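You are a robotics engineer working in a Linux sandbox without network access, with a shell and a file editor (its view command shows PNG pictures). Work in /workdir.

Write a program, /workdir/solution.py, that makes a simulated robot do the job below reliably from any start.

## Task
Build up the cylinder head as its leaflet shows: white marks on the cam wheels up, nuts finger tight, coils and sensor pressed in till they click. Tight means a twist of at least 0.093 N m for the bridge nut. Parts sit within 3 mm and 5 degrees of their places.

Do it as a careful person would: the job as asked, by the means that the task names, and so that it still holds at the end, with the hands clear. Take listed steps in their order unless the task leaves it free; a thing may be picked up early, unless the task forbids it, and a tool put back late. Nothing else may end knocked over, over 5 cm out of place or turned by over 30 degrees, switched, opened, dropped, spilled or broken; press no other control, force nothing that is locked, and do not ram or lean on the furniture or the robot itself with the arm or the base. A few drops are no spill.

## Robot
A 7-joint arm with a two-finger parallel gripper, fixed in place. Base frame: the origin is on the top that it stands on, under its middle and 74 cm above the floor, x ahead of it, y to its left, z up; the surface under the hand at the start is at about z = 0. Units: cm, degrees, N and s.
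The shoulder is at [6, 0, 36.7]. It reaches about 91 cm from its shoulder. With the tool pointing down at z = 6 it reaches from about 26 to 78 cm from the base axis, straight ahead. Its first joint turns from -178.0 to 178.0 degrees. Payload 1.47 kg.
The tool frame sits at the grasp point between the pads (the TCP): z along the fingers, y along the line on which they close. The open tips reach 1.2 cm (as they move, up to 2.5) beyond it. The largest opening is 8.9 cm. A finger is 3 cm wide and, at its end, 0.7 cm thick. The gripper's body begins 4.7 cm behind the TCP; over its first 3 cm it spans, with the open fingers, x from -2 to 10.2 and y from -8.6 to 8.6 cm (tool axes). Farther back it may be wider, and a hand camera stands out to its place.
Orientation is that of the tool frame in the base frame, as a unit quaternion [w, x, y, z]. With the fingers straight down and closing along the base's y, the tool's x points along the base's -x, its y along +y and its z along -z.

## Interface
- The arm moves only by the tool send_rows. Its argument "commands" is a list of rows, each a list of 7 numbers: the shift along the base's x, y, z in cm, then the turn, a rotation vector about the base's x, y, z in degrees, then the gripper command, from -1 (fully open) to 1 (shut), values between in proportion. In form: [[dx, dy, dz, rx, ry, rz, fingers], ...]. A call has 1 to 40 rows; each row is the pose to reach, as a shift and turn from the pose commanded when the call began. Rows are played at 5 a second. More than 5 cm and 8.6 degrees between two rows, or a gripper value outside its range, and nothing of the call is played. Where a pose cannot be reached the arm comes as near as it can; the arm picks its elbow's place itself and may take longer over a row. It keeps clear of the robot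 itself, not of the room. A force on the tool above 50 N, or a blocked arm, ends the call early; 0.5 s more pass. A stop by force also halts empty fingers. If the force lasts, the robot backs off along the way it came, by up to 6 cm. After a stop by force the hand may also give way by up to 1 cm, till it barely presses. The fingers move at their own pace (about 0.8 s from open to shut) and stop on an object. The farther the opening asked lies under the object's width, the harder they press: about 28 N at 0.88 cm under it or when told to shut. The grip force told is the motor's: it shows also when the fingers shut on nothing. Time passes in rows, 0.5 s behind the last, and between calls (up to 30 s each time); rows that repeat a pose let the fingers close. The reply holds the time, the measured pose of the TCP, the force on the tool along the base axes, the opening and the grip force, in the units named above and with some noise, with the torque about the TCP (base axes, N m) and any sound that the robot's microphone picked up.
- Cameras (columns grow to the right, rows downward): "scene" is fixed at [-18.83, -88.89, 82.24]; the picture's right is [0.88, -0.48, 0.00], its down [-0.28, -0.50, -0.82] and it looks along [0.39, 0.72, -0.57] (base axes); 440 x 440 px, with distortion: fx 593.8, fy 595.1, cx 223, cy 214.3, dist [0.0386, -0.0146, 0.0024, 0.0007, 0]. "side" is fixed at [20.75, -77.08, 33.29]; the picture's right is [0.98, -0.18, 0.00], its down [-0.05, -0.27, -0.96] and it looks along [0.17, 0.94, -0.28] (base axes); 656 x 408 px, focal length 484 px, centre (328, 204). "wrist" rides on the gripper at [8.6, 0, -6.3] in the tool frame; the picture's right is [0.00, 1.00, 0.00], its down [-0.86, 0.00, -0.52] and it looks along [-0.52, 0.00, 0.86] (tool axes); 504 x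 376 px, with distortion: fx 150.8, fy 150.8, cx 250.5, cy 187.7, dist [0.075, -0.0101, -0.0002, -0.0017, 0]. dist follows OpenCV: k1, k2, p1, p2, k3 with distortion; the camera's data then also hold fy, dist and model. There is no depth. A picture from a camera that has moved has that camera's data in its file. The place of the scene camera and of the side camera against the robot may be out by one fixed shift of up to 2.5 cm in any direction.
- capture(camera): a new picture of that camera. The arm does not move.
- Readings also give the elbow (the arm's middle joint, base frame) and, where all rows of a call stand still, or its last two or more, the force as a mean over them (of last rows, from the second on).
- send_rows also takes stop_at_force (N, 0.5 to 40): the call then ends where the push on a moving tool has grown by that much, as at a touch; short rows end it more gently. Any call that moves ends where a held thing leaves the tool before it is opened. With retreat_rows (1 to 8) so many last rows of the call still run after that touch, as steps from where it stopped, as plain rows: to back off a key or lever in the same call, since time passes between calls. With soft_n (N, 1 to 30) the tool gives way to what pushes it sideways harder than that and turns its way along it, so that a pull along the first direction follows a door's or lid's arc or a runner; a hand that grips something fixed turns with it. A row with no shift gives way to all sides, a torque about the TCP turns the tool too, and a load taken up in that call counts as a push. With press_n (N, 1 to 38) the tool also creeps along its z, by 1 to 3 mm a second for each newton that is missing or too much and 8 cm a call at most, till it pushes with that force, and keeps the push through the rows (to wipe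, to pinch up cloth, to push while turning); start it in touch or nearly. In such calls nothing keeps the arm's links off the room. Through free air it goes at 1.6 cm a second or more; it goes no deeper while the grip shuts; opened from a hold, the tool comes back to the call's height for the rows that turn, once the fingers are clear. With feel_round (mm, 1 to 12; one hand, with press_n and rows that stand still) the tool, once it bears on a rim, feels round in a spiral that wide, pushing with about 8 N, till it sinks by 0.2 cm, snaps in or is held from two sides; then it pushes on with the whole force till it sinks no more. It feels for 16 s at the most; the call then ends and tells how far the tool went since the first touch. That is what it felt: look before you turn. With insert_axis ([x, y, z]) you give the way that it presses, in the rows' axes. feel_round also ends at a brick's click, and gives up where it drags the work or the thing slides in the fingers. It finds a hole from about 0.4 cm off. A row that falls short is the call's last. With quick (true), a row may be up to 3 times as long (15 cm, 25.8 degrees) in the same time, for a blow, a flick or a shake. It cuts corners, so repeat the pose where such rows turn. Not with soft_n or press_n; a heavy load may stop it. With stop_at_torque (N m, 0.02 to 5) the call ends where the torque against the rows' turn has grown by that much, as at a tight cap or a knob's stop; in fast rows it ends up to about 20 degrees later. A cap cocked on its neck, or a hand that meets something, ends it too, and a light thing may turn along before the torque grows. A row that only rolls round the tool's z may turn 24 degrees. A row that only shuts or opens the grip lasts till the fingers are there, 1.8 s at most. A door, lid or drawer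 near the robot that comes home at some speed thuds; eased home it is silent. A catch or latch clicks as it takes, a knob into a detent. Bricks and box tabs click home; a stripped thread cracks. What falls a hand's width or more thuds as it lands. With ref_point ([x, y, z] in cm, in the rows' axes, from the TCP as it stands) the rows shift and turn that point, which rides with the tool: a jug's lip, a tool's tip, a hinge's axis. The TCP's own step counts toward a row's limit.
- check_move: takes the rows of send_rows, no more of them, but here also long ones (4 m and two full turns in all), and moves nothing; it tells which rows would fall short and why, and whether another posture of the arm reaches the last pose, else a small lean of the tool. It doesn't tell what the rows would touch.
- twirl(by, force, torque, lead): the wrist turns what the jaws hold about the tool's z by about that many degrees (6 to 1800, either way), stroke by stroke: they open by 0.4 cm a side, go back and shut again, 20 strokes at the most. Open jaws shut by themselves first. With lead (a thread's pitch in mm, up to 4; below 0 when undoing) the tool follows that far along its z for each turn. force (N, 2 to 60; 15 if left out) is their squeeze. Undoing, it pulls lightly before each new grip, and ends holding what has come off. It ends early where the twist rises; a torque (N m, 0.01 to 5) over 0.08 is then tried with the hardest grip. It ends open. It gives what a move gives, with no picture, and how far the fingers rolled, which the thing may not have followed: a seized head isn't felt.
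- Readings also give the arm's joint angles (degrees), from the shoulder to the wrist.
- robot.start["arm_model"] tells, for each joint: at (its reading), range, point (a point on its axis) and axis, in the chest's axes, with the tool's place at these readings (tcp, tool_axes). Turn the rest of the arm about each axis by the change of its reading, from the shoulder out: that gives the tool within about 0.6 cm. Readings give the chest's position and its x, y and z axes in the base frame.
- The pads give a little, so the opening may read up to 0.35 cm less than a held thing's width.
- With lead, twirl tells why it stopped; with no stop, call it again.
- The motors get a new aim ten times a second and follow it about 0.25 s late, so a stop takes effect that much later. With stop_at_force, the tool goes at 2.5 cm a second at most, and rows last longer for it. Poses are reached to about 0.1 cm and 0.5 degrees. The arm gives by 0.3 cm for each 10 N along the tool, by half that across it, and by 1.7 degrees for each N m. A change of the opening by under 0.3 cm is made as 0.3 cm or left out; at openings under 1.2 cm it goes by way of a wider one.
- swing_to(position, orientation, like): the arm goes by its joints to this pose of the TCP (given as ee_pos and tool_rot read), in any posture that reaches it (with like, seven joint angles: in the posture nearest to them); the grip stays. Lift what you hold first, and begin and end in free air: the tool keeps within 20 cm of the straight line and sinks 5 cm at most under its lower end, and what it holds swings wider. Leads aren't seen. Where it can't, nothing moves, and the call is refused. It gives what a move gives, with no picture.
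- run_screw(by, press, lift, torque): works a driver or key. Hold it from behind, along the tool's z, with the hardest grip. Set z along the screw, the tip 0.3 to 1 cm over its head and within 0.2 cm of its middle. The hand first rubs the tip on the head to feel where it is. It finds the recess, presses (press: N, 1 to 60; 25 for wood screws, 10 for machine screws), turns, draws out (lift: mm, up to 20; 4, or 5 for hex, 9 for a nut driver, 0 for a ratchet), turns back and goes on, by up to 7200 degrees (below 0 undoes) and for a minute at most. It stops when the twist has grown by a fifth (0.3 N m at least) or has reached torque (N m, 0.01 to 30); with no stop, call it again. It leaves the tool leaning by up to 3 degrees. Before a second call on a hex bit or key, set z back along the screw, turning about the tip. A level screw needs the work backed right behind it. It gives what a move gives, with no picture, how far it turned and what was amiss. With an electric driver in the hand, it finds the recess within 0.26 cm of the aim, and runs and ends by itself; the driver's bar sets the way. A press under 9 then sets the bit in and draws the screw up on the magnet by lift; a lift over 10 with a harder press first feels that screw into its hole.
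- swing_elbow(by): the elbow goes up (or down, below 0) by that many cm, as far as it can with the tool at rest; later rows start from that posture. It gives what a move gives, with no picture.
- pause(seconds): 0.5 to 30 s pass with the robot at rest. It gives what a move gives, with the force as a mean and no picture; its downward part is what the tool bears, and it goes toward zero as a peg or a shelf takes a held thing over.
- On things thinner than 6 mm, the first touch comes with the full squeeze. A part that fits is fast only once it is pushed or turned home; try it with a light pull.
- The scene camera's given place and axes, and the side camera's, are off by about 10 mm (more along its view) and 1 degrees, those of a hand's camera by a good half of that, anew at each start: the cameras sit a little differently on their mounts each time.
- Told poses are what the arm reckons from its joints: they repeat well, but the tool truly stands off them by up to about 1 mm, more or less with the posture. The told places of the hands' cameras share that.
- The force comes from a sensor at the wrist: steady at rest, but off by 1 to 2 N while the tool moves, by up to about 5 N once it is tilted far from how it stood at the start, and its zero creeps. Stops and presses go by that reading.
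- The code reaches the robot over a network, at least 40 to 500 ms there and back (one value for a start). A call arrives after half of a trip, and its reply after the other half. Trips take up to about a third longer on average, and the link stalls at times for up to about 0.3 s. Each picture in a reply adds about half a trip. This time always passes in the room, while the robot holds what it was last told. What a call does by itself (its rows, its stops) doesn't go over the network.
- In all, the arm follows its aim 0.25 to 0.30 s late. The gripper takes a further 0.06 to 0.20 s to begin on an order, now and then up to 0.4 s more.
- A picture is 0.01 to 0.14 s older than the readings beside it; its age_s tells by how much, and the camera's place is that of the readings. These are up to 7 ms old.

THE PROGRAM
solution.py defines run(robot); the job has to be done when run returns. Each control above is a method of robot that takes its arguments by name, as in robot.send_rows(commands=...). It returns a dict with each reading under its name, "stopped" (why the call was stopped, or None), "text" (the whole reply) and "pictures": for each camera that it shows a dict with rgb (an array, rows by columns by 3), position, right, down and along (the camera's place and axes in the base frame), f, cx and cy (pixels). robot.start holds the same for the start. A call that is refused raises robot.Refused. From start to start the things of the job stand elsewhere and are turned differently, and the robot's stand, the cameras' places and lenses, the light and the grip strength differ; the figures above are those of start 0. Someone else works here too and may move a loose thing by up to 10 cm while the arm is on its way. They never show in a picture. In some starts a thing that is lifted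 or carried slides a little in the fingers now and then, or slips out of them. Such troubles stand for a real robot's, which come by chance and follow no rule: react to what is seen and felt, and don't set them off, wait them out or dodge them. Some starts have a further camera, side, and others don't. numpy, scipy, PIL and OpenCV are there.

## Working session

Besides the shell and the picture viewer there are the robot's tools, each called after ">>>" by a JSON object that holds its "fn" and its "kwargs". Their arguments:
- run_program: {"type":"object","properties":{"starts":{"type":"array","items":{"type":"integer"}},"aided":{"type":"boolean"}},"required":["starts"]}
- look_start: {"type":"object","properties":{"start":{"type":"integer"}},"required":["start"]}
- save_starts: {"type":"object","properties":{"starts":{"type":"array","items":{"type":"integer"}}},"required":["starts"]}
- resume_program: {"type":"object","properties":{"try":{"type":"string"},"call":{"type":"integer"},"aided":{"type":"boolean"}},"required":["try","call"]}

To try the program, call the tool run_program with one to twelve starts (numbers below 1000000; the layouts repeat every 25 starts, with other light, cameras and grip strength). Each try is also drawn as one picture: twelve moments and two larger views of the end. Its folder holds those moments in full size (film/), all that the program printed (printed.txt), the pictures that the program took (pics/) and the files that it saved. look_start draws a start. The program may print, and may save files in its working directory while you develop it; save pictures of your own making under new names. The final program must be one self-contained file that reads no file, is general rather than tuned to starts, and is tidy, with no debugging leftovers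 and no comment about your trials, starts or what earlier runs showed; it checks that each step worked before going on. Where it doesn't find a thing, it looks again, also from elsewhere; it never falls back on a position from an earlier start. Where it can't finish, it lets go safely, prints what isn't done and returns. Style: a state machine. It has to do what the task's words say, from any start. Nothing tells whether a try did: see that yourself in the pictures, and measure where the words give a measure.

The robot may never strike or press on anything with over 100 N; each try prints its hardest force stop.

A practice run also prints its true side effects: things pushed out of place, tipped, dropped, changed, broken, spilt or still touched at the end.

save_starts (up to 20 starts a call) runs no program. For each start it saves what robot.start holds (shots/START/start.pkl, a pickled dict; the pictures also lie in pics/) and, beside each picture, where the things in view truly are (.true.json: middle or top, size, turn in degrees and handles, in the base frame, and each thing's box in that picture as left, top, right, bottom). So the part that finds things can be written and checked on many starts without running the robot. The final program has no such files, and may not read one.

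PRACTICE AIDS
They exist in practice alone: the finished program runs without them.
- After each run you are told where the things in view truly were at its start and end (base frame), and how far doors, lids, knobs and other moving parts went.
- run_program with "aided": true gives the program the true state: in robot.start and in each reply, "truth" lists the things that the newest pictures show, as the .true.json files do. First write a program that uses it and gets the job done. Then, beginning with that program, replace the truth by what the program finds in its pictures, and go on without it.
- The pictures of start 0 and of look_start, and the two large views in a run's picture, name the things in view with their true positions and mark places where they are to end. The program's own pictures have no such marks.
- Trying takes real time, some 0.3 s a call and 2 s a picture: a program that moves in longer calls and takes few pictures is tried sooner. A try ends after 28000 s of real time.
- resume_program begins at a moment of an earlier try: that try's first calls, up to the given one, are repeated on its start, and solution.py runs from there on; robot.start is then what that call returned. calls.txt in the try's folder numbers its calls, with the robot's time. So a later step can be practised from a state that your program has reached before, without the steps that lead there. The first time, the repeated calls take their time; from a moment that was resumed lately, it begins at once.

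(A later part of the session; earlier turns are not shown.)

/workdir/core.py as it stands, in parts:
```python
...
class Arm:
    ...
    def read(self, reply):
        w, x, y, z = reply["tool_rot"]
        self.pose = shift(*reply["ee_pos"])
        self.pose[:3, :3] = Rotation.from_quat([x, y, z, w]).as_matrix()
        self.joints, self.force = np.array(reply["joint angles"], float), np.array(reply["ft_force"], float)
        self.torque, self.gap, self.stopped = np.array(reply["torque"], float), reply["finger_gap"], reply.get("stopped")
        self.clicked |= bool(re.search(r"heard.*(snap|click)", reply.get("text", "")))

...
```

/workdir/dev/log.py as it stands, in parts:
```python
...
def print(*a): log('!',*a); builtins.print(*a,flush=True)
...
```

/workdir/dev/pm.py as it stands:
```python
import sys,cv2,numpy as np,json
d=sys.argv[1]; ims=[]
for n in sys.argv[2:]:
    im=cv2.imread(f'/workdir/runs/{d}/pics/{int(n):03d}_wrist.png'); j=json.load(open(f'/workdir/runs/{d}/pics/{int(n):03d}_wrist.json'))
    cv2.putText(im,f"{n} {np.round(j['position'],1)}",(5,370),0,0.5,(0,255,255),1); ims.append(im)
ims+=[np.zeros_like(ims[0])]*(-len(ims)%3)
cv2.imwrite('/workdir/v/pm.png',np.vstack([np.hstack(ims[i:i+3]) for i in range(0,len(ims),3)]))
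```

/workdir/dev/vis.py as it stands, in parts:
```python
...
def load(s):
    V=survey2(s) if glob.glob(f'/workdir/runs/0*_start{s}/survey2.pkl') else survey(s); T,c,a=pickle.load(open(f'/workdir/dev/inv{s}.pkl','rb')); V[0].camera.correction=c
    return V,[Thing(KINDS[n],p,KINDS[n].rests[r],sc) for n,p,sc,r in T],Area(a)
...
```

View /workdir/v/pm.png

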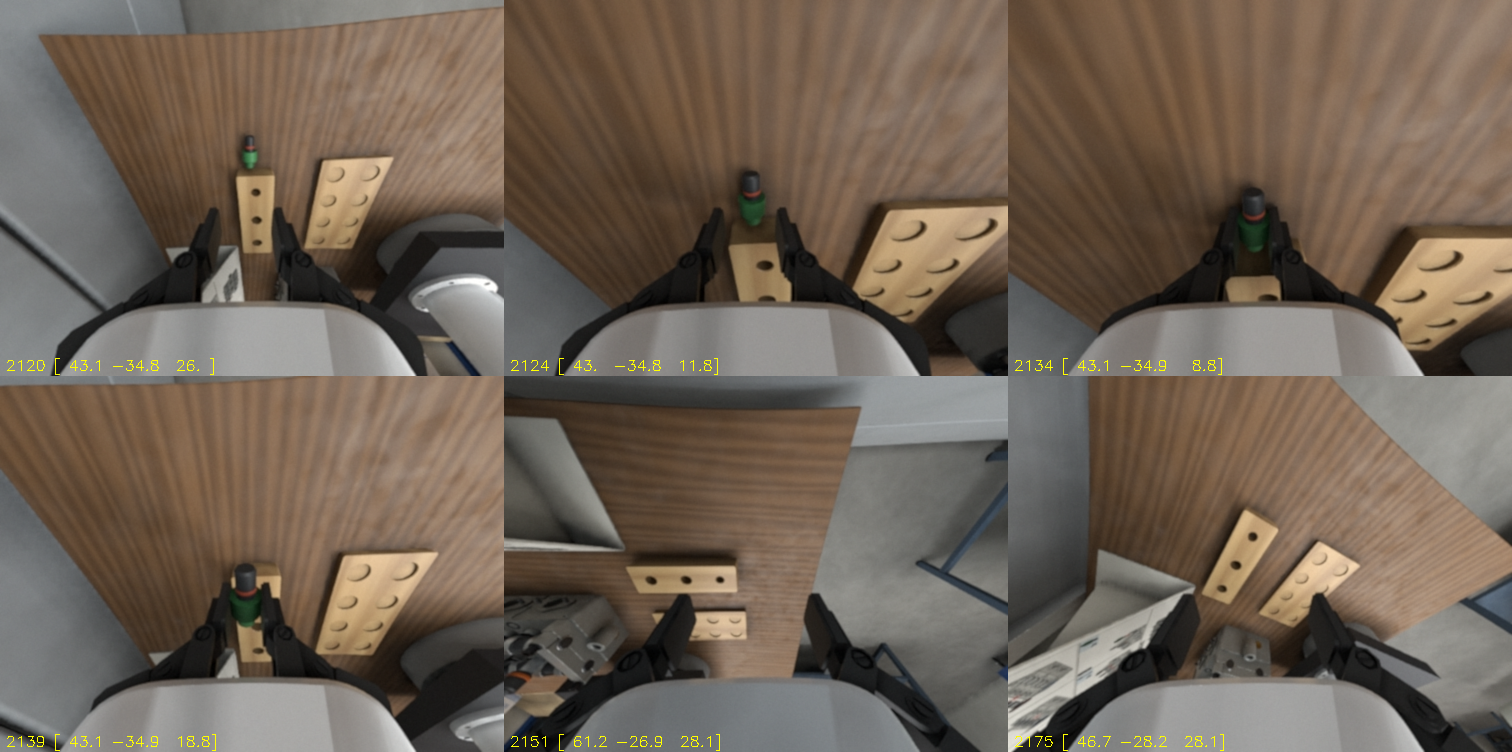

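```bash
cd /workdir && cat > dev/pc.py <<'E'
import json,glob,re,numpy as np,sys
d='/workdir/runs/'+sys.argv[1]+'/'; lo,hi=int(sys.argv[2]),int(sys.argv[3])
L=[l.split() for l in open(d+'calls.txt').read().splitlines()]
fs=sorted(glob.glob(d+'pics/*_wrist.json'),key=lambda f:int(re.findall(r'(\d+)_wrist',f)[0]))
fs=[f for f in fs if int(re.findall(r'(\d+)_wrist',f)[0])>0]
caps=[i for i,l in enumerate(L) if l[3]=='capture']
print(len(fs),len(caps)); prev=0
for f,i in zip(fs,caps):
    n=int(re.findall(r'(\d+)_wrist',f)[0])
    if lo<=n<=hi:
        j=json.load(open(f)); print(' '.join(l[3][:2]+f"{float(l[1])-float(L[k+prev-1][1]):.1f}" for k,l in enumerate(L[prev:i]))); print('  pic',n,'call',L[i][0],L[i][1],np.round(j['position'],1),np.round(j['along'],2))
    prev=i+1
E
python3 dev/pc.py 043_start200 2110 2155; cat src/62_grips.py
```

```text
306 306
se2.3 sw2.0 sw1.7 ch0.5 se1.1 se4.4 pa1.4
  pic 2112 call 2032 3775.5 [28.  42.4 20.4] [-0.39 -0.67 -0.63]
se2.0 se1.1 se7.8 sw2.9 sw2.9 ch0.4 pa1.4
  pic 2120 call 2040 3794.5 [ 43.1 -34.8  26. ] [ 0.03  0.52 -0.86]
se5.8 se3.2 pa1.4
  pic 2124 call 2044 3805.4 [ 43.  -34.8  11.8] [ 0.04  0.51 -0.86]
se2.1 pa1.3 se1.2 pa1.3 se1.3 pa1.3 se2.9 se1.9 pa1.4
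  pic 2134 call 2054 3820.5 [ 43.1 -34.9   8.8] [ 0.03  0.52 -0.86]
se1.5 se1.8 se1.7 pa1.4
  pic 2139 call 2059 3827.3 [ 43.1 -34.9  18.8] [ 0.03  0.52 -0.86]
sw2.7 pa1.9 ch0.4 se1.2 se2.3 sw3.0 pa1.5
  pic 2147 call 2067 3840.7 [40.3  7.3 28. ] [-0.26 -0.45 -0.86]
sw2.6 sw1.8 pa1.5
  pic 2151 call 2071 3847.0 [ 61.2 -26.9  28.1] [-0.51 -0.   -0.86]
sw3.0 sw2.0 pa1.5
  pic 2155 call 2075 3853.9 [52.3 -7.4 28.1] [-0.26  0.45 -0.86]


# ---------------------------------------------------------------------------------------------------------
# Ways to hold the parts
# ---------------------------------------------------------------------------------------------------------

PAD_HALF_WIDTH, PAD_LENGTH = 1.55, 3.4
SPINS = turn(Z, np.arange(0.0, 360.0, 15.0))
ENDS = turn(Z, [0.0, 180.0])


@dataclass(eq=False)
class Grip:
    """The tool's pose in a part's frame, the part's width there, and whether it can be fitted while held so."""
    tool: np.ndarray
    width: float
    cost: float = 0.0
    fits: bool = True


@dataclass
class Section:
    """A piece of a part that the pads can take: `span` along the z axis of each of the `frames`.

    A slant of 0 points the tool down that axis, one of 90 across it, and the pads end `reach` beyond it. Along
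    the axis they are placed by their lowest corner (`floors`) or by their middle (`middles`). The part's
    `weight` acts at the height `balance`.
    """
    width: float
    span: tuple
    slants: tuple
    reaches: tuple
    floors: tuple = ()
    middles: tuple = ()
    frames: tuple = (np.eye(4),)
    weight: float = 0.0
    balance: float = 0.0

    def hold(self, tool, heights):
        """How firmly the pads lie on the axis at these heights, from 0 at their border to 1."""
        x, _, z = apply(inverse(tool), lattice(0, 0, heights)).T
        tip = tip_reach(self.width)
        return ramp(np.minimum.reduce([PAD_HALF_WIDTH - np.abs(x), tip - z, z - tip + PAD_LENGTH]), 0.0, 0.7) + 1e-9

    def grips(self):
        heights, anywhere = spread(*self.span, 0.05), spread(-6, 6, 0.05)
        for slant, reach in itertools.product(self.slants, self.reaches):
            level = turn(Y, -float(slant)) @ POINTING_DOWN
            corners = apply(level, lattice(BOTH * PAD_HALF_WIDTH, 0, tip_reach(self.width)))
            level = moved(level, [reach - corners[:, 0].max(), 0, -corners[:, 2].min()])
            middle = np.average(anywhere, weights=self.hold(level, anywhere))
            for height in [*self.floors, *np.subtract(self.middles, middle)]:
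                tool = moved(level, height * Z)
                hold = self.hold(tool, heights)
                held = 0.05 * hold.sum()
                strain = self.weight * abs(np.average(heights, weights=hold) - self.balance) / held
                if held > 0.2 and strain < 14:
                    cost = 0.5 / held + 0.06 * strain + 0.05 * abs(reach - PAD_HALF_WIDTH)
                    yield from (Grip(frame @ tool @ end, self.width, cost) for frame in self.frames for end in ENDS)


def shaft_frames(spins, y=0.0, z=0.0):
    """Frames whose z axis runs along a part's x axis, and whose x axis points down at a spin of 0."""
    return shift(0, y, z) @ turn(X, np.asarray(spins, float)) @ turn(Y, 90.0)


SLANTS = np.arange(0, 181, 15)
LOBES = Section(3.7, (-4.65, 0.4), (75, 90, 105), (1.4,), (), (-2.1,), shaft_frames([0, -15, 15], 0.35), 6.7, -1.7)
CAM_SECTIONS = [LOBES, replace(LOBES, slants=(60, 120), reaches=(1.45,)), replace(LOBES, slants=(45, 52, 128, 135), reaches=(1.9,)),
                replace(LOBES, frames=shaft_frames([165, 180, 195], 0.35)),
                replace(LOBES, width=3.0, frames=shaft_frames([70, 90, 110, 250, 270, 290])),
                Section(2.04, (0.4, 3.75), (90,), (1.0,), (), (2.07,), shaft_frames(np.arange(0, 360, 15)), 6.7, -1.7)]
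BRIDGE_FACES = shaft_frames([0, 90, 180, 270], z=1.07)
SECTIONS = {
    TAPPET: [Section(2.8, (0, 2.6), SLANTS[:7], (1.15, 1.55, 2.1), (0.3, 1.25), frames=(shift(), flipped(2.6)))],
    INLET_CAM: CAM_SECTIONS,
    EXHAUST_CAM: CAM_SECTIONS,
    BRIDGE: [Section(2.0, (-7.3, 7.3), SLANTS[2:7], (0.75,), (), np.arange(-6.4, 6.5, 1.6), BRIDGE_FACES, 1.4),
             Section(2.0, (-3.0, 3.0), (75, 90), (0.35,), (), (0.0,), BRIDGE_FACES @ shift(-0.72), 1.4)],
    NUT: [Section(1.4, (0.25, 1.3), SLANTS[:7], (0.55, 1.0, 1.55, 2.1), (0.42,)),
          Section(1.4, (0.25, 1.3), (97,), (0.52,), (0.4,)),
          Section(1.6, (0.9, 1.35), SLANTS[:7], (0.6, 1.55, 2.1), (0.2,), frames=(flipped(1.35),))],
    COIL: [Section(3.0, (9.75, 12.45), SLANTS[:10], (0.9, 1.25, 1.55, 2.1), (8.8, 9.5, 10.3), weight=1.9, balance=7.5),
           Section(2.0, (0, 9.75), SLANTS[2:11], (0.8,), (), np.arange(1.4, 8, 1.6), weight=1.9, balance=7.5)],
    SENSOR: [Section(2.6, (2.4, 4.3), SLANTS[:10], (0.5, 1.05, 1.55, 2.1), (1.5, 2.0, 2.5)),
             Section(1.6, (0, 1.5), SLANTS[4:9], (0.9,), (), (-0.6, -0.1)),
             Section(1.6, (4.3, 5.5), SLANTS[4:9], (0.9,), (), (6.1, 6.4)),
             Section(5.5, (-0.7, 0.7), (0,), (0.8, 1.55, 2.3), (-0.9, -0.4), frames=(shift(z=2.75) @ turn(X, 90.0),))],
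}

# How parts are held in their seats: a camshaft to turn it, a coil or the sensor to press it home.
WHEEL_RIM = Section(6.3, (-12.05, -11.05), SLANTS[4:9], (0.6, 1.2), (), (-12.2,), shaft_frames([0]))
SEATED_SECTIONS = {INLET_CAM: WHEEL_RIM, EXHAUST_CAM: WHEEL_RIM,
                   COIL: Section(3.0, (9.75, 12.45), SLANTS[:4], (1.55,), (9.6,), frames=SPINS[:12]),
                   SENSOR: Section(2.6, (2.4, 4.3), SLANTS[:3], (1.55,), (2.75,), frames=SPINS[:12])}


def symmetries(kind):
    return SPINS if kind.is_round else ENDS if kind is BRIDGE else ENDS[:1]


def can_fit(kind, tool):
    """Whether a part held so can be fitted: nuts and bridges have to be held from above and near their middle."""
    slant, middle = angle_between(tool[:3, 2], -Z), apply(inverse(tool), kind.middle)
    return kind not in (NUT, BRIDGE) or slant < 35 and abs(middle[0]) < 2.5


@lru_cache(maxsize=None)
def grips_of(kind):
    """The grips in which nothing but the pads touches the part."""
    found = []
    for section in SECTIONS[kind]:
        grips, balls = list(section.grips()), np.concatenate(finger_balls(round(section.width + 0.4, 1)))
        room = ball_room(np.array([grip.tool for grip in grips]), balls, kind.solids)
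        found += [replace(grip, fits=can_fit(kind, grip.tool)) for grip, gap in zip(grips, room) if gap > 0.05]
    return found


# ---------------------------------------------------------------------------------------------------------
# Ways for the hand to a part's place and away from it
# ---------------------------------------------------------------------------------------------------------

WIDE, NARROW, SNUG, NUT_OPENING = 1.8, 0.8, 0.45, 2.3
HOVER_HEIGHT = 17.5
CARRY_HEIGHTS = np.array([10.0, 13.0, 15.7, HOVER_HEIGHT])
STEEPEST_LEAN = 78.0


@dataclass
class Lane:
    """Straight lines from a place up to where the arm can swing, and the arm's posture up there."""
    stops: list
    joints: np.ndarray


@dataclass
class Visit:
    """A pose of the empty hand, the arm's posture there, and the lane that leads to it."""
    tool: np.ndarray
    joints: np.ndarray
    lane: Lane


@dataclass
class Way:
    """Where the part and the tool are at a place, how far the fingers open there, and the lanes of the empty
    and the loaded hand."""
    part: np.ndarray
    tool: np.ndarray
    opening: float
    empty: Lane
    loaded: Lane
    cost: float


def load_of(kind, grip):
    """The balls of a held part in the tool frame."""
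    return np.c_[apply(inverse(grip.tool), kind.balls[:, :3]), kind.balls[:, 3]]


def lean_cost(tools):
    lean = angle_between(tools[..., :3, 2], -Z) / 45
    return 0.5 * lean + 0.4 * lean ** 2


class Place:
    """A pose at which a part is picked up or put down. It has to rise by `lift` before it can move sideways.

    Where it is `screwed` on, the hand needs room to turn, and would rather hold it on the tool's own axis. The
    fingers open by the first of the `plays` more than its width if there is room for that, else by the second.
    """

    def __init__(self, kind, pose, obstacles, lift=0.7, screwed=False, plays=(WIDE, NARROW)):
        self.kind, self.pose, self.obstacles, self.lift, self.screwed = kind, pose, obstacles, lift, screwed
        self.plays, self.own, self.ways, self.supply = plays, placed(kind.solids, pose), {}, {}

    def choices(self, grip):
        """Those of the part's like poses at which the tool points downward and its tips are above the bench."""
        parts = self.pose @ symmetries(self.kind)
        tools = parts @ grip.tool
        corners = apply(tools, lattice(BOTH * PAD_HALF_WIDTH, BOTH * (grip.width + self.plays[1] + 1.4) / 2, tip_reach(grip.width)))
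        return parts[(angle_between(tools[:, :3, 2], -Z) < STEEPEST_LEAN) & (corners[..., 2].min(1) > TIP_MARGIN)]

    def holding_cost(self, grip):
        return self.screwed * (4 * length(grip.tool[:2, 3]) + angle_between(grip.tool[:3, 2], -Z) / 8)

    def least_cost(self, grip):
        return lean_cost(self.choices(grip) @ grip.tool).min(initial=np.inf) + self.holding_cost(grip)

    def way(self, grip):
        """The best way to the place with that grip, or None."""
        if grip not in self.ways:
            self.supply[grip] = self.find_ways(grip)
            self.reject(grip)
        return self.ways[grip]

    def reject(self, grip):
        """Goes on to the next best way with that grip."""
        self.ways[grip] = next(self.supply[grip], None)

    def find_ways(self, grip):
        parts = self.choices(grip)
        if not len(parts):
            return
        tools, load = parts @ grip.tool, load_of(self.kind, grip)
        most, least = np.add(grip.width, self.plays).tolist()
        wide, narrow, shut = (hand_room(tools, opening, self.obstacles) for opening in (most, least, grip.width))
        wide = np.minimum(wide, hand_room(tools, most, [BENCH]) + 0.3)
        free = np.flatnonzero((np.minimum(narrow, shut) > 0) & (hand_room(tools, least, [BENCH]) > 0))
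        if not len(free):
            return
        joints, costs = best_postures(tools[free], self.obstacles + [BENCH], load)
        costs += lean_cost(tools[free]) + 0.5 * np.maximum(1 - np.minimum(narrow, shut)[free], 0) + 0.3 * (wide[free] < 0.3)
        for k in np.argsort(costs)[:min(np.isfinite(costs).sum(), 5)]:
            tool, opening = tools[free[k]], most if wide[free[k]] > 0.3 else least
            if self.screwed and np.ptp(turning_room(tool, joints[k], self.pose[:3, 3], NUT_OPENING, self.obstacles)) < 70:
                continue
            empty = self.lane(tool, joints[k], opening, NO_LOAD)
            loaded = empty and self.lane(tool, joints[k], grip.width, load)
            if loaded:
                yield Way(parts[free[k]], tool, opening, empty, loaded, costs[k] + self.holding_cost(grip))

    def visits(self, tools, gap, room, most, costs=0.0):
        """Visits to up to so many of the tool poses, the easiest first; `room` is what the hand has to spare at each."""
        costs = costs + lean_cost(tools) + 0.5 * np.maximum(1 - room, 0)
        free = np.argsort(np.where(room > 0, costs, np.inf))[:min(np.sum(room > 0), 150)]
        if len(free):
            joints, posture_costs = best_postures(tools[free], self.obstacles + [BENCH])
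            for k in np.argsort(costs[free] + posture_costs)[:min(np.isfinite(posture_costs).sum(), most)]:
                lane = self.lane(tools[free[k]], joints[k], gap, NO_LOAD)
                if lane:
                    yield Visit(tools[free[k]], joints[k], lane)

    def lane(self, tool, joints, gap, load):
        """A free lane from the tool's pose upward, or None.

        The empty hand would rather back along its fingers. A part is lifted no higher than it has to be.
        """
        back, start = -tool[:3, 2], moved(tool, self.lift * Z * bool(len(load)))
        outward = unit((tool[:3, 3] - SHOULDER) * [1, 1, 0])
        exits = [8 * back, 3 * Z, 9 * unit(back * [1, 1, 0]), 4 * back + 6 * outward]
        balls = np.concatenate([*finger_balls(round(gap, 1)), load])
        for way_out in ([exits[1], exits[0], *exits[2:]] if len(load) else exits):
            stops = [tool, start, moved(start, way_out)]
            lowest = np.min(apply(stops[-1], balls[:, :3])[:, 2] - balls[:, 3])
            tops = moved(stops[-1], np.outer(np.maximum(CARRY_HEIGHTS - lowest, 0.5), Z))
            roomy = tops[ball_room(tops, balls, self.obstacles + STAND) > 3.0] if len(load) else []
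            stops.append([*roomy, tops[-1]][0])
            tools = along(stops, 1.2)
            if (hand_room(tools, gap, self.obstacles + [BENCH]).min() > -0.03
                    and (len(load) or hand_room(tools, gap, self.own).min() > -TIP_MARGIN)
                    and ball_room(along(stops[1:], 1.2), load, self.obstacles + STAND).min() > -0.2):
                track = follow(joints, along(stops, 3.0))
                if track is not None and arm_room(track, self.obstacles + [BENCH], load).min() > 0:
                    return Lane([stop for stop, before in zip(stops[1:], stops) if not np.allclose(stop, before)], track[-1])
        return None


def best_grip(start, end, grips, limit=np.inf):
    """The grip that serves both places best, and its cost; None and infinity if none stays under the limit."""
    bounds = np.array([grip.cost + start.least_cost(grip) for grip in grips])
    bounds += [end.least_cost(grip) if np.isfinite(bound) else 0.0 for grip, bound in zip(grips, bounds)]
    best, best_cost = None, np.inf
    for k in np.argsort(bounds):
        if bounds[k] + 0.8 >= min(best_cost, limit):
            break
        grip = grips[k]
        if start.way(grip) and end.way(grip):
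            cost = grip.cost + start.way(grip).cost + end.way(grip).cost
            if cost < min(best_cost, limit):
                best, best_cost = grip, cost
    return best, best_cost
```

```bash
cd /workdir && cat src/57_examine.py src/50_fit.py; python3 dev/pc.py 043_start209 2130 2600 | grep -v "^  pic.* 28\.[01]\]" | cut -c1-150 | head -150
```

```text
# ---------------------------------------------------------------------------------------------------------
# Close looks: which way up a part lies, and how a fitted one sits
# ---------------------------------------------------------------------------------------------------------

SHIM_UNEVENNESS = 0.06


def ways_to_lie(thing, solids, upset):
    """Guesses at how a part lies where it was seen: each way up, turned each way, on the bench or on what is there.

    It can only be upside down if a part of its kind has been `upset`.
    """
    kind, bearing = thing.kind, heading(level_frame(thing)[:3, 0])
    ground = 20 - min(solid.entry(thing.middle * [1, 1, 0] + 20 * Z, -Z[None])[0] for solid in solids + [BENCH] if not solid.round)
    leaning = ball_room(thing.pose, kind.balls, solids) < 0.5
    rests = [rest for rest in (*kind.rests, *kind.upsets) if upset or rest.pose[2, 2] > -0.9]
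    for height, rest in itertools.product(np.unique([0.0, round(ground, 1)]), rests):
        standing = kind.is_round and abs(rest.pose[2, 2]) > 0.9
        slack = np.add(rest.slack, np.array([0.5, 12 * (standing or not kind.is_round), 12]) * (leaning or height > 0))
        for yaw in np.arange(0.0, 360, 360 if standing else 30 if kind.size < 3.5 else 180):
            pose = turn(Z, bearing + yaw) @ moved(rest.pose, height * Z)
            yield Thing(kind, moved(pose, (thing.middle - apply(pose, kind.middle)) * [1, 1, 0]), replace(rest, slack=slack))


def in_each_view(thing, views, blockers):
    """For each view that shows the thing: the view, the pose that suits it alone best, and the share of edges found."""
    for view in views:
        seen = Thing(thing.kind, thing.pose)
        edges = fit_edges(seen, [view], [0.08, 0.08, 0.08, 0, 0, 0], None, blockers)
        if edges is not None:
            yield view, seen.pose, edges


def likeness(thing, views, blockers):
    """How well the views bear out the details of a thing at its pose, from 0 to 1; less if only its outline is in sight."""
    detail = Thing(thing.kind.detail or thing.kind, thing.pose)
    edges = np.mean([edges for _, _, edges in in_each_view(detail, views, blockers)]
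                    or [0.6 * edges for _, _, edges in in_each_view(thing, views, blockers)] or [0.0])
    for mark in detail.kind.marks if thing.kind.detail else ():
        shown = share_showing(mark.colour, apply(thing.pose, mark.points), views, blockers, 60) or 0.0
        edges = (edges + min(shown / mark.share, 1)) / 2
    return edges


def unevenness(tappet, face, views, blockers):
    """How unevenly one of a tappet's ends is shaded: its flat shim hardly, its hollow much."""
    disc, found = np.r_[ring(0.9, 0, 16), ring(0.6, 0, 10), ring(0.3, 0, 5)], []
    for view, pose, _ in in_each_view(tappet, views, blockers):
        end = pose @ face
        shown = disc[view.sees(apply(end, disc), blockers)]
        if angle_between(view.eye - end[:3, 3], end[:3, 2]) < 68 and len(shown) > 0.7 * len(disc):
            shades = sample(cv2.blur(view.rgb, (3, 3)), view.pixels(view.local(apply(end, shown)))).mean(-1)
            slope = shown + Z
            found.append(np.std(shades - slope @ np.linalg.lstsq(slope, shades, rcond=None)[0]) / (shades.mean() + 10))
    return np.median(found) if found else SHIM_UNEVENNESS


def as_it_lies(thing, views, solids, upset):
    """The way of lying that the views bear out best, as a thing whose score is its likeness."""
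    blockers, tried = STAND + solids, []
    for guess in ways_to_lie(thing, solids, upset):
        tried.append((fit_resting(guess, views, blockers) or 0.0, guess))
    tried = sorted(tried, key=lambda pair: -pair[0])[:12]
    for _, guess in tried:
        guess.score = likeness(guess, views, blockers)
    best = max(tried, key=lambda pair: pair[0] + 2 * pair[1].score)[1]
    if best.kind is TAPPET and (upset or abs(best.pose[2, 2]) < 0.9):
        top, foot = (unevenness(best, face, views, blockers) for face in (shift(z=2.6), flipped(0.0)))
        log("  ends", top, foot)
        best.pose = best.pose @ flipped(2.6) if top > foot else best.pose
    best.rest = replace(best.rest, slack=np.minimum(best.rest.slack, 0 if best.kind.is_round else 5))
    settle(best, blockers)
    return best


def mark_angle(cam, view, blockers):
    """The angle about a fitted camshaft's axis by which its white mark is off the top; None if the view does not tell."""
    frame, rolls, best, angle = cam.pose @ shift(-11.55), np.arange(-180.0, 180.0, 3.0), 0.45, None
    face = apply(cam.pose @ turn(X, rolls), lattice(-12.15, [-0.3, 0, 0.3], [2.45, 2.6, 2.75])).reshape(-1, 3)
    whiteness = sample(view.rgb, view.pixels(view.local(face))).min(-1) * view.sees(face, blockers)
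    whitest = rolls[np.argmax(whiteness.reshape(len(rolls), -1).mean(1) * (1 - np.abs(rolls) / 600))]
    for guess in whitest + np.array([0.0, -9.0, 9.0]):
        wheel = Thing(cam.kind.detail, cam.pose @ turn(X, guess))
        edges = fit_edges(wheel, [view], [0.25, 0.12, 0.08, 8, 0, 0], frame, blockers) or 0.0
        if edges > best:
            best, angle = edges + 0.03, float(turn_between(frame, wheel.pose) @ frame[:3, 0])
    log("  mark", cam.kind.name[:2], angle, best, log_tilt(cam))
    return angle


# ---------------------------------------------------------------------------------------------------------
# Measuring a thing's pose by its edges
# ---------------------------------------------------------------------------------------------------------

EDGE_STEP = 0.5
CLEAR_EDGE = 0.07


def nudge(values):
    """The pose that shifts by the first three values and turns by the last three."""
    return moved(turn(values[..., 3:]), values[..., :3])


def edges_in_sight(view, thing, blockers):
    """Points on those of the thing's edges that the view shows, and the edges' directions, in the thing's frame."""
    kind, eye = thing.kind, apply(inverse(thing.pose), view.eye)
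    outlines = [*kind.outlines, *kind.flanks] if abs(thing.pose[2, 2]) < 0.8 else kind.outlines
    points, ways = (np.concatenate(both) for both in zip(*[solid.edges(eye, 0.55 * kind.grain) for solid in outlines]))
    shown = np.flatnonzero(view.sees(apply(thing.pose, points), blockers))
    shown = shown[~hidden(eye, points[shown], [solid.grown(-0.02) for solid in kind.solids])]
    return points[shown], ways[shown]


def edge_profiles(view, pose, points, ways, frame, span):
    """For each edge point: the picture's contrast across that edge, to `span` pixels either way, and the
    pixels by which the point moves across it for nudges of the thing (in `frame`) and of the camera."""
    points, ways, axes = apply(pose, points), ways @ pose[:3, :3].T, view.pose[:3, :3]
    local = view.local(points)
    pixels = view.pixels(local)
    slope = np.stack([(view.pixels(local + 0.01 * axis) - pixels) / 0.01 for axis in np.eye(3)], -1)
    along = unit(np.einsum("nij,nj->ni", slope, ways @ axes))
    across = along[:, ::-1] * [1, -1]
    offsets = np.arange(-span - EDGE_STEP, span + 1.5 * EDGE_STEP, EDGE_STEP)
    spots = (pixels[:, None, None] + offsets[:, None, None] * across[:, None, None]
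             + np.array([-1.0, 0, 1])[:, None] * along[:, None, None])
    colours = sample(view.rgb, spots).mean(2)
    contrast = length(colours[:, 2:] - colours[:, :-2]) / (colours[:, 1:-1].mean((1, 2))[:, None] + 40) / np.sqrt(3)
    pull = np.einsum("ni,nij->nj", across, slope)
    push = pull @ axes.T @ frame[:3, :3]
    levers = apply(inverse(frame), points)
    return contrast, np.c_[push, np.radians(np.cross(levers, push)), -pull, -np.radians(np.cross(local, pull))]


def best_nudge(contrast, motion, span):
    """The nudge, in units of its reach, that lays most edge points on contrast: a search that narrows down."""
    strength = contrast ** 2 / (contrast ** 2 + CLEAR_EDGE ** 2)
    strength = (strength - strength.mean(1, keepdims=True)).astype(np.float32)
    random = np.random.default_rng(0)
    best = np.zeros((1, motion.shape[1]))
    for width, blur in ((0.55, 2.0), (0.25, 1.5), (0.12, 1.0), (0.05, 0.7), (0.02, 0.7)):
        tries = np.r_[best, np.clip(best[random.integers(len(best), size=400)]
                                    + width * random.normal(size=(400, motion.shape[1])), -1.2, 1.2)]
        columns = np.clip(np.rint((tries @ motion.T + span) / EDGE_STEP), 0, strength.shape[1] - 1).astype(int)
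        scores = cv2.GaussianBlur(strength, (9, 1), blur)[np.arange(len(strength)), columns].mean(1)
        best = tries[np.argsort(0.01 * np.sum(tries ** 2, 1) - scores)[:8]]
    return best[0]


def nearest_edges(contrast, span):
    """For each profile, the offset in pixels of the clear edge nearest its middle, and how clear that is (0 to 1)."""
    before, middle, after = contrast[:, :-2], contrast[:, 1:-1], contrast[:, 2:]
    offsets = np.arange(1, contrast.shape[1] - 1) * EDGE_STEP - span
    offsets = offsets + EDGE_STEP * 0.5 * (after - before) / np.maximum(2 * middle - before - after, 1e-6)
    strength = np.where((middle >= before) & (middle > after), middle ** 2 / (middle ** 2 + CLEAR_EDGE ** 2), 0)
    chosen = np.arange(len(contrast)), np.argmax(strength / (1 + (offsets / 1.2) ** 2), 1)
    return np.clip(offsets[chosen], -span, span), strength[chosen]


def fit_edges(thing, views, reach, frame=None, blockers=(), camera_reach=np.zeros(6)):
    """Moves the thing, and the camera's correction, until the thing's edges lie on those in the views.

    `reach` tells how far the thing may be off along and about the axes of `frame` (by default the base axes at
    its middle). Returns the share of its edges that are then found, or None if too little of it is in sight.
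    """
    frame = shift(*thing.middle) if frame is None else frame
    reach, camera = np.r_[reach, camera_reach].astype(float), views[0].camera
    free, done = reach > 0, np.zeros(12)
    for turn_number, span in enumerate((10, 2.5, 2.5, 2.5, 2.5)):
        if turn_number < 2:
            seen = [(view, edges_in_sight(view, thing, blockers)) for view in views]
            if sum(len(points) for _, (points, _) in seen) < 12:
                return None
        profiles = [edge_profiles(view, thing.pose, *edges, frame, span) for view, edges in seen if len(edges[0])]
        contrast, motion = (np.concatenate(both) for both in zip(*profiles))
        motion, step = (motion * reach)[:, free], np.zeros(12)
        offsets, strength = nearest_edges(contrast, span)
        if span == 10 and free.any():
            thinned = slice(None, None, len(contrast) // 600 + 1)
            step[free] = best_nudge(contrast[thinned], motion[thinned], span)
        elif free.any():
            for _ in range(4):
                weights = strength / (1 + ((offsets - motion @ step[free]) / 0.5) ** 2) / 0.6 ** 2
                step[free] = np.linalg.solve(motion.T * weights @ motion + np.eye(free.sum()),
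                                             motion.T * weights @ offsets - done[free])
        done += step
        thing.pose = frame @ nudge((step * reach)[:6]) @ inverse(frame) @ thing.pose
        camera.correction = camera.correction @ nudge((step * reach)[6:])
    return float(np.mean(strength * (np.abs(offsets - motion @ step[free]) < 0.9)))


def pad_frame(tool):
    """A frame between the pads: y along the line on which they close, z as nearly straight down as they let a part slide."""
    return tool @ shift(z=1.5) @ turn(Y, np.degrees(np.arctan2(-tool[2, 0], -tool[2, 2])))


def pose_as_gripped(thing, view, blockers):
    """A part's pose once the fingers have shut on it, which may have pushed it aside."""
    sway = 0.0 if thing.kind.size < 2.5 else 1.5
    fit_edges(thing, [view], [0.08, 0.25, 0, sway, 0, sway], pad_frame(view.tool), blockers)
    return thing.pose


def seen_in_fingers(thing, view):
    """A held part, scored by its edges. It counts as having slid only where that explains the view clearly better."""
    kind, frame, slid = thing.kind, pad_frame(view.tool), Thing(thing.kind, thing.pose)
    steady = fit_edges(Thing(kind, thing.pose), [view], [0.05, 0.05, 0, 0, 0, 0], frame) or 0.0
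    edges = fit_edges(slid, [view], [0.2, 0.08, 0.9, 1.0, min(1.5 * kind.size, 10), 0.5], frame) or 0.0
    if kind in CAMS:
        edges = fit_edges(slid, [view], [0.2, 0.3, 0.3, 8, 2, 1], slid.pose) or 0.0
    return replace(slid, score=edges) if edges > max(1.3 * steady + 0.05, 0.35) else replace(thing, score=steady)
288 288
sw2.7 sw2.2 sw3.4 ch0.1 pa1.0
  pic 2132 call 2053 3194.7 [37.8 35.  20. ] [-0.87 -0.5   0.02]
se1.5 se1.9 pa1.0
  pic 2136 call 2057 3199.2 [37.8 35.  15. ] [-0.87 -0.5   0.02]
se1.1 pa1.1 se0.9 pa1.0 se0.9 pa1.0 se7.9 se3.4 se1.3 se1.7 se1.2 sw1.9 sw1.7 ch0.1 se1.0 se3.8 se0.9 pa1.0 se1.0 pa1.1 se0.8 pa1.1 se1.4 se2.0 se2.1 
  pic 2173 call 2093 3258.2 [21.8 35.3 29.6] [ 0.36 -0.37 -0.86]
se1.6 sw2.6 ch0.1 se1.0 se3.8 pa1.2
  pic 2180 call 2100 3268.6 [27.8 47.7 20.6] [-0.25 -0.45 -0.85]
se1.6 se0.8 se6.1 sw1.7 ch0.1 pa1.1
  pic 2187 call 2107 3280.1 [48.1 14.4 25.9] [-0.39 -0.41 -0.83]
se4.3 se2.6 pa1.1
  pic 2191 call 2111 3288.1 [48.  14.2 11.9] [-0.39 -0.41 -0.82]
se1.6 pa1.1 se0.8 pa1.1 se0.9 pa1.0 se2.2 se1.5 pa1.0
  pic 2201 call 2121 3299.4 [47.9 14.2  8.9] [-0.39 -0.41 -0.82]
se1.1 se1.4 se1.4 pa1.1
  pic 2206 call 2126 3304.5 [47.9 14.1 19. ] [-0.39 -0.4  -0.83]
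sw2.0 sw1.8 sw1.3 sw2.5 ch0.1 se2.8 se2.0 pa1.1
  pic 2215 call 2135 3318.2 [12.4 38.3 10.5] [-0.39  0.42 -0.82]
se1.1 pa1.0 se0.9 pa1.0 se0.9 pa1.0 se3.2 se1.5 se1.4 se1.6 se2.2 sw1.8 ch0.0 pa1.1
  pic 2230 call 2150 3337.0 [ 4.6 46.4 29.8] [-0.05  0.06 -1.  ]
se4.7 se2.7 pa1.0
  pic 2234 call 2154 3345.6 [ 6.2 44.8 15.4] [-0.05  0.06 -1.  ]
se1.5 pa1.1 se0.8 pa1.1 se0.8 pa1.1 se2.4 se1.4 pa1.1
  pic 2244 call 2164 3357.0 [ 7.2 43.9 12.7] [-0.05  0.06 -1.  ]
se1.1 se1.4 se1.4 pa1.2
  pic 2249 call 2169 3362.1 [ 7.1 43.9 22.7] [-0.06  0.06 -1.  ]
sw1.6 sw2.4 sw2.3 ch0.1 pa1.0
  pic 2255 call 2175 3369.6 [38.9 23.8 20. ] [-0.97 -0.26  0.02]
se1.5 se2.1 pa1.0
  pic 2259 call 2179 3374.3 [39.  23.8 15. ] [-0.97 -0.26  0.02]
se1.2 pa1.0 se0.9 pa1.0 se0.9 pa1.0 se7.9 se3.2 se1.4 se1.4 se1.3 sw1.9 sw1.8 ch0.1 se0.9 se4.0 se0.8 pa1.1 se0.8 pa1.1 se0.8 pa1.1 se1.4 se2.1 se2.0 
  pic 2300 call 2219 3441.2 [30.2 12.6 29.5] [-0.14  0.49 -0.86]
se1.5 sw3.0 ch0.1 se1.0 se4.0 pa1.1
  pic 2307 call 2226 3452.0 [27.9 47.6 20.6] [-0.26 -0.44 -0.86]
se1.6 se0.9 ch13.9 se0.8 sw2.2 pa1.1
  pic 2314 call 2233 3472.6 [22.3 29.  28.3] [-0.51 -0.   -0.86]
sw2.0 pa1.1
  pic 2317 call 2236 3475.8 [30.7  0.3 28.2] [ 0.26  0.45 -0.86]
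sw1.2 pa1.2
  pic 2320 call 2239 3478.2 [31.7 -7.5 28.2] [ 0.26  0.45 -0.86]
sw4.3 pa1.1
  pic 2323 call 2242 3483.7 [40.3  7.5 28.2] [-0.26 -0.45 -0.86]
sw2.3 pa1.1
  pic 2326 call 2245 3487.1 [ 8.2 40.6 28.3] [ 0.52  0.   -0.86]
sw3.2 ch0.1 se2.6 se3.8 pa1.1
  pic 2332 call 2251 3498.0 [18.9 12.4 14. ] [ 0.   -0.59 -0.8 ]
se1.4 se1.9 sw4.2 ch0.1 se1.0 se3.8 pa1.1
  pic 2340 call 2259 3511.6 [29.2  3.  15.2] [-0.92 -0.   -0.4 ]
se1.5 se0.8 ch14.5 se0.9 sw2.1 pa1.1
  pic 2347 call 2266 3532.5 [40.3  7.5 28.3] [-0.26 -0.45 -0.86]
sw4.3 pa1.1
  pic 2350 call 2269 3538.0 [31.7 -7.4 28.3] [ 0.26  0.44 -0.86]
sw1.2 pa1.0
  pic 2353 call 2272 3540.3 [30.7  0.3 28.2] [ 0.26  0.44 -0.86]
sw2.1 pa1.0
  pic 2356 call 2275 3543.5 [22.3 29.  28.3] [-0.52 -0.   -0.86]
sw2.6 sw2.6 pa1.1
  pic 2360 call 2279 3549.8 [ 8.3 40.6 28.3] [ 0.51 -0.   -0.86]
sw3.0 sw2.1 sw2.2 ch0.0 se3.5 se3.6 pa1.1
  pic 2368 call 2287 3565.4 [18.9 12.4 14. ] [ 0.26 -0.45 -0.86]
se1.4 se1.7 sw3.1 sw1.7 sw1.9 ch0.0 se0.9 se3.8 pa1.0
  pic 2378 call 2297 3581.1 [29.   3.  15.3] [-0.91  0.   -0.41]
se1.4 se0.8 se16.5 sw1.7 sw1.8 sw1.7 ch0.1 pa1.1
  pic 2388 call 2306 3606.2 [26.   1.8 30.4] [-0.28  0.48 -0.83]
ch0.2 se0.8 sw16.1 sw1.5 ch0.1 pa1.0
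  pic 2395 call 2313 3626.0 [37.   4.5 23.6] [-0.77  0.31 -0.55]
se5.3 se2.7 pa1.0
  pic 2399 call 2317 3635.1 [34.6  6.2  9.3] [-0.74  0.39 -0.55]
se3.2 se3.8 se1.7 se1.4 se2.0 se1.8 ch0.1 se0.8 se1.8 sw1.6 sw1.4 pa1.1
  pic 2412 call 2330 3655.9 [40.3  7.5 28.3] [-0.26 -0.45 -0.85]
sw4.3 pa1.1
  pic 2415 call 2333 3661.4 [31.7 -7.5 28.3] [ 0.26  0.45 -0.86]
sw1.1 pa1.1
  pic 2418 call 2336 3663.7 [30.7  0.3 28.3] [ 0.26  0.45 -0.86]
sw2.0 pa1.1
  pic 2421 call 2339 3666.9 [22.3 29.  28.3] [-0.52 -0.   -0.86]
sw2.6 sw2.6 pa1.1
  pic 2425 call 2343 3673.2 [ 8.2 40.6 28.2] [ 0.52 -0.   -0.85]
sw3.1 ch0.1 se2.6 se3.8 pa1.1
  pic 2431 call 2349 3684.0 [18.2 13.2 14. ] [ 0.01 -0.6  -0.8 ]
se1.4 se1.9 sw4.5 ch0.3 se1.2 se4.1 pa1.0
  pic 2439 call 2357 3698.5 [25.7  4.9 12.3] [-0.49  0.86 -0.15]
se1.7 se1.0 ch14.9 se0.8 sw1.8 sw1.9 pa1.0
  pic 2447 call 2365 3721.7 [31.6 -7.4 28.2] [ 0.26  0.45 -0.86]
sw1.2 pa1.0
  pic 2450 call 2368 3724.1 [30.7  0.3 28.2] [ 0.26  0.45 -0.86]
sw4.6 pa1.0
  pic 2453 call 2371 3729.8 [40.3  7.5 28.3] [-0.26 -0.45 -0.86]
sw2.4 pa1.0
  pic 2456 call 2374 3733.3 [ 8.2 40.6 28.2] [ 0.52 -0.   -0.85]
sw2.6 sw2.6 pa1.0
  pic 2460 call 2378 3739.8 [22.4 29.  28.2] [-0.52 -0.   -0.86]
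sw3.3 sw2.5 ch0.1 se2.6 se4.0 pa1.1
  pic 2467 call 2385 3753.5 [18.2 13.1 14. ] [ 0.01 -0.59 -0.8 ]
se1.7 se1.8 sw4.5 ch0.1 se1.3 se3.8 pa1.1
  pic 2475 call 2393 3767.8 [25.7  4.9 12.4] [-0.49  0.86 -0.16]
se1.6 se1.0 se17.5 sw1.9 sw1.9 sw1.8 ch0.1 pa1.1
  pic 2485 call 2402 3794.8 [24.9  2.2 30.3] [-0.28  0.48 -0.83]
se5.5 se2.6 pa1.1
  pic 2489 call 2406 3804.1 [22.   5.6 16.5] [-0.2   0.52 -0.83]
se3.4 se2.0 se1.4 se2.7 se1.0 se1.4 se1.4 se2.0 se2.0 ch0.1 se0.8 se1.9 sw1.9 sw1.7 sw2.5 sw1.4 pa1.0
  pic 2507 call 2424 3832.8 [ 8.3 40.6 28.2] [ 0.52 -0.   -0.85]
sw3.2 pa1.1
  pic 2510 call 2427 3837.1 [40.3  7.5 28.3] [-0.26 -0.45 -0.86]
sw4.3 pa1.1
  pic 2513 call 2430 3842.6 [31.7 -7.4 28.3] [ 0.26  0.45 -0.86]
sw2.0 pa1.1
  pic 2516 call 2433 3845.7 [30.6  0.2 28.2] [ 0.26  0.45 -0.86]
sw2.1 pa1.1
  pic 2519 call 2436 3849.0 [22.4 28.9 28.3] [-0.52 -0.   -0.86]
sw3.3 sw2.6 ch0.1 se2.6 se3.9 pa1.0
  pic 2526 call 2443 3862.6 [18.2 13.1 14.1] [ 0.01 -0.6  -0.8 ]
se1.5 se1.8 sw4.5 ch0.1 se1.2 se3.9 pa1.1
  pic 2534 call 2451 3876.7 [25.4  4.6 12.4] [-0.49  0.85 -0.16]
```

```bash
cd /workdir && python3 dev/pc.py 043_start209 400 1000 | awk '/^  pic/{ if ($0 !~ / 28\.[0-4]\]/) print prev " | " $0 } {prev=$0}' | cut -c1-190 | sed -n 28,90p; python3 - <<'E'
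import json,glob
for s in (9,34):
    for f in glob.glob(f'/workdir/shots/{s}/pics/*.true.json'):
        J=json.load(open(f)); T=J if isinstance(J,list) else J.get('things',J)
        print(s,f[-20:],[ (t.get('name'),t.get('middle')) for t in T if 'sensor' in str(t.get('name'))])
E
```

```text
se0.9 se1.4 se1.5 pa1.1 |   pic 599 call 549 775.4 [10.4 35.1 20. ] [-0.51 -0.06 -0.86]
sw2.3 sw2.2 ch0.1 pa1.1 |   pic 604 call 554 781.2 [32.  27.6 25.7] [ 0.   -0.52 -0.86]
se2.7 se1.8 pa1.1 |   pic 608 call 558 786.8 [32.1 27.5 18. ] [ 0.   -0.52 -0.86]
se1.2 pa1.0 se0.9 pa1.0 se0.9 pa1.0 se3.7 se1.4 se1.4 se1.2 pa1.1 |   pic 621 call 570 801.7 [32.1 27.6 26.2] [ 0.   -0.52 -0.86]
se9.7 sw3.0 sw2.9 ch0.1 pa1.0 |   pic 627 call 576 818.5 [28.3 -0.1 22. ] [-0.56  0.69 -0.47]
se5.2 se2.6 pa1.1 |   pic 631 call 580 827.5 [27.6  2.5  7.2] [-0.57  0.68 -0.46]
sw3.8 sw2.0 sw1.8 sw1.9 ch0.0 se2.7 se4.2 pa1.1 |   pic 670 call 618 882.9 [18.5 12.7 11.9] [ 0.26 -0.45 -0.86]
se1.9 se2.0 sw3.7 sw1.6 sw1.7 sw1.6 ch0.1 se1.0 se3.8 pa1.1 |   pic 682 call 629 901.5 [28.8  3.4 15.2] [-0.91 -0.01 -0.41]
se1.6 se0.9 se10.7 sw1.6 sw1.7 sw1.6 sw1.6 ch0.2 pa1.1 |   pic 692 call 639 922.6 [19.4  5.5 31. ] [-0.01  0.35 -0.94]
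se5.5 se2.6 pa1.1 |   pic 697 call 643 931.9 [17.5  8.4 15.8] [-0.01  0.35 -0.94]
sw3.8 sw1.9 sw1.8 sw1.9 ch0.0 se2.7 se4.0 pa1.1 |   pic 737 call 682 987.4 [18.5 12.8 12. ] [ 0.26 -0.45 -0.86]
se2.2 se2.0 sw3.6 sw1.8 sw1.8 sw2.2 ch0.1 se1.0 se4.1 pa1.1 |   pic 748 call 693 1007.3 [28.8  3.3 15.2] [-0.91  0.   -0.4 ]
se2.5 se0.8 se12.0 sw1.8 sw1.8 sw1.9 ch0.1 pa1.1 |   pic 757 call 702 1029.3 [28.5  0.2 22. ] [-0.56  0.68 -0.47]
se5.2 se2.6 pa1.1 |   pic 762 call 706 1038.2 [27.4  2.5  7.2] [-0.57  0.68 -0.46]
sw3.0 sw1.8 sw1.9 sw1.8 ch0.1 se2.7 se4.0 pa1.1 |   pic 801 call 744 1091.0 [18.4 12.7 12. ] [ 0.26 -0.45 -0.85]
se1.9 se2.0 sw3.7 sw1.6 sw1.7 sw1.5 ch0.1 se0.9 se4.0 pa1.1 |   pic 812 call 755 1109.5 [28.8  3.4 15.2] [-0.91  0.   -0.41]
se1.7 se0.9 se14.0 sw2.0 sw1.5 sw2.4 sw1.5 ch0.0 pa1.1 |   pic 822 call 765 1134.7 [22.3  4.9 30.4] [-0.28  0.48 -0.83]
se5.5 se2.8 pa1.1 |   pic 826 call 769 1144.2 [20.   8.7 16.5] [-0.28  0.48 -0.83]
sw2.7 sw2.3 sw2.2 ch0.2 se2.6 se4.2 pa1.1 |   pic 862 call 804 1198.0 [18.9 12.5 12. ] [ 0.26 -0.45 -0.86]
se1.9 se2.0 sw3.9 sw2.6 sw1.7 sw2.6 ch0.0 se1.9 se3.8 pa1.1 |   pic 874 call 815 1219.5 [29.   3.1 15.2] [-0.91 -0.01 -0.4 ]
se1.5 se0.8 se14.0 sw1.6 sw1.7 ch0.1 pa1.0 |   pic 882 call 823 1240.3 [24.6 41.4 27. ] [-0.45  0.01 -0.89]
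se4.4 se2.8 pa1.1 |   pic 886 call 827 1248.6 [25.  41.6 13.5] [-0.45  0.01 -0.89]
se1.7 pa1.0 se0.9 pa1.0 se0.8 pa1.1 se2.2 se1.5 pa1.1 |   pic 896 call 837 1259.9 [25.2 41.7 10.6] [-0.45  0.   -0.89]
se1.3 se1.5 se1.8 pa1.1 |   pic 901 call 842 1265.7 [25.1 41.6 20.4] [-0.45  0.01 -0.89]
sw2.0 sw2.3 ch0.1 pa1.1 |   pic 906 call 847 1271.2 [23.6 33.7 26.6] [ 0.   -0.52 -0.85]
se2.2 se2.0 pa1.1 |   pic 911 call 851 1276.6 [23.6 33.7 20.2] [ 0.   -0.52 -0.86]
se1.2 pa1.1 se0.9 pa1.0 se0.9 pa1.1 se5.9 se1.4 se1.4 se1.0 pa1.1 |   pic 923 call 863 1293.7 [23.7 33.7 26.2] [ 0.   -0.52 -0.85]
se1.8 sw1.5 ch0.1 se0.8 se4.2 pa1.1 |   pic 930 call 870 1303.3 [23.7 47.7 20.5] [-0.   -0.52 -0.86]
se1.7 se0.9 se1.5 sw1.0 ch0.1 se1.0 se4.1 se0.8 pa1.1 se0.8 pa1.1 se0.8 pa1.1 se1.9 pa1.1 |   pic 946 call 886 1322.4 [23.6 48.  16.7] [ 0.   -0.52 -0.85]
se0.9 pa1.1 se1.2 se1.7 se1.0 se1.4 sw1.0 ch0.1 se1.0 se3.8 pa1.1 |   pic 958 call 898 1336.8 [23.6 47.7 20.6] [ 0.   -0.52 -0.85]
se1.4 se0.9 se1.9 sw1.6 sw1.5 ch0.1 pa1.1 |   pic 967 call 906 1345.3 [54.7 60.8 28.6] [-0.23 -0.12 -0.97]
se4.2 se2.6 pa1.1 |   pic 971 call 910 1353.3 [55.6 62.5 15.6] [-0.19 -0.24 -0.95]
se1.6 pa1.1 se0.8 pa1.1 se0.8 pa1.1 se2.4 se1.5 pa1.0 |   pic 981 call 920 1364.8 [56.5 62.6 12.7] [-0.19 -0.23 -0.95]
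se1.3 se1.6 se1.8 pa1.1 |   pic 986 call 925 1370.6 [56.8 61.6 22.6] [-0.23 -0.12 -0.97]
se2.2 se1.8 pa1.1 |   pic 995 call 934 1381.4 [32.5 35.6 22. ] [-0.   -0.28 -0.96]
9 /000_wrist.true.json []
9 s/000_side.true.json []
9 /000_scene.true.json []
34 /000_wrist.true.json []
34 s/000_side.true.json []
34 /000_scene.true.json []
```

```bash
cd /workdir && python3 dev/pm.py 043_start209 631 670 682 697 762 826 862 874 2332 2399 2489 2526
```

```text
(no output)
```

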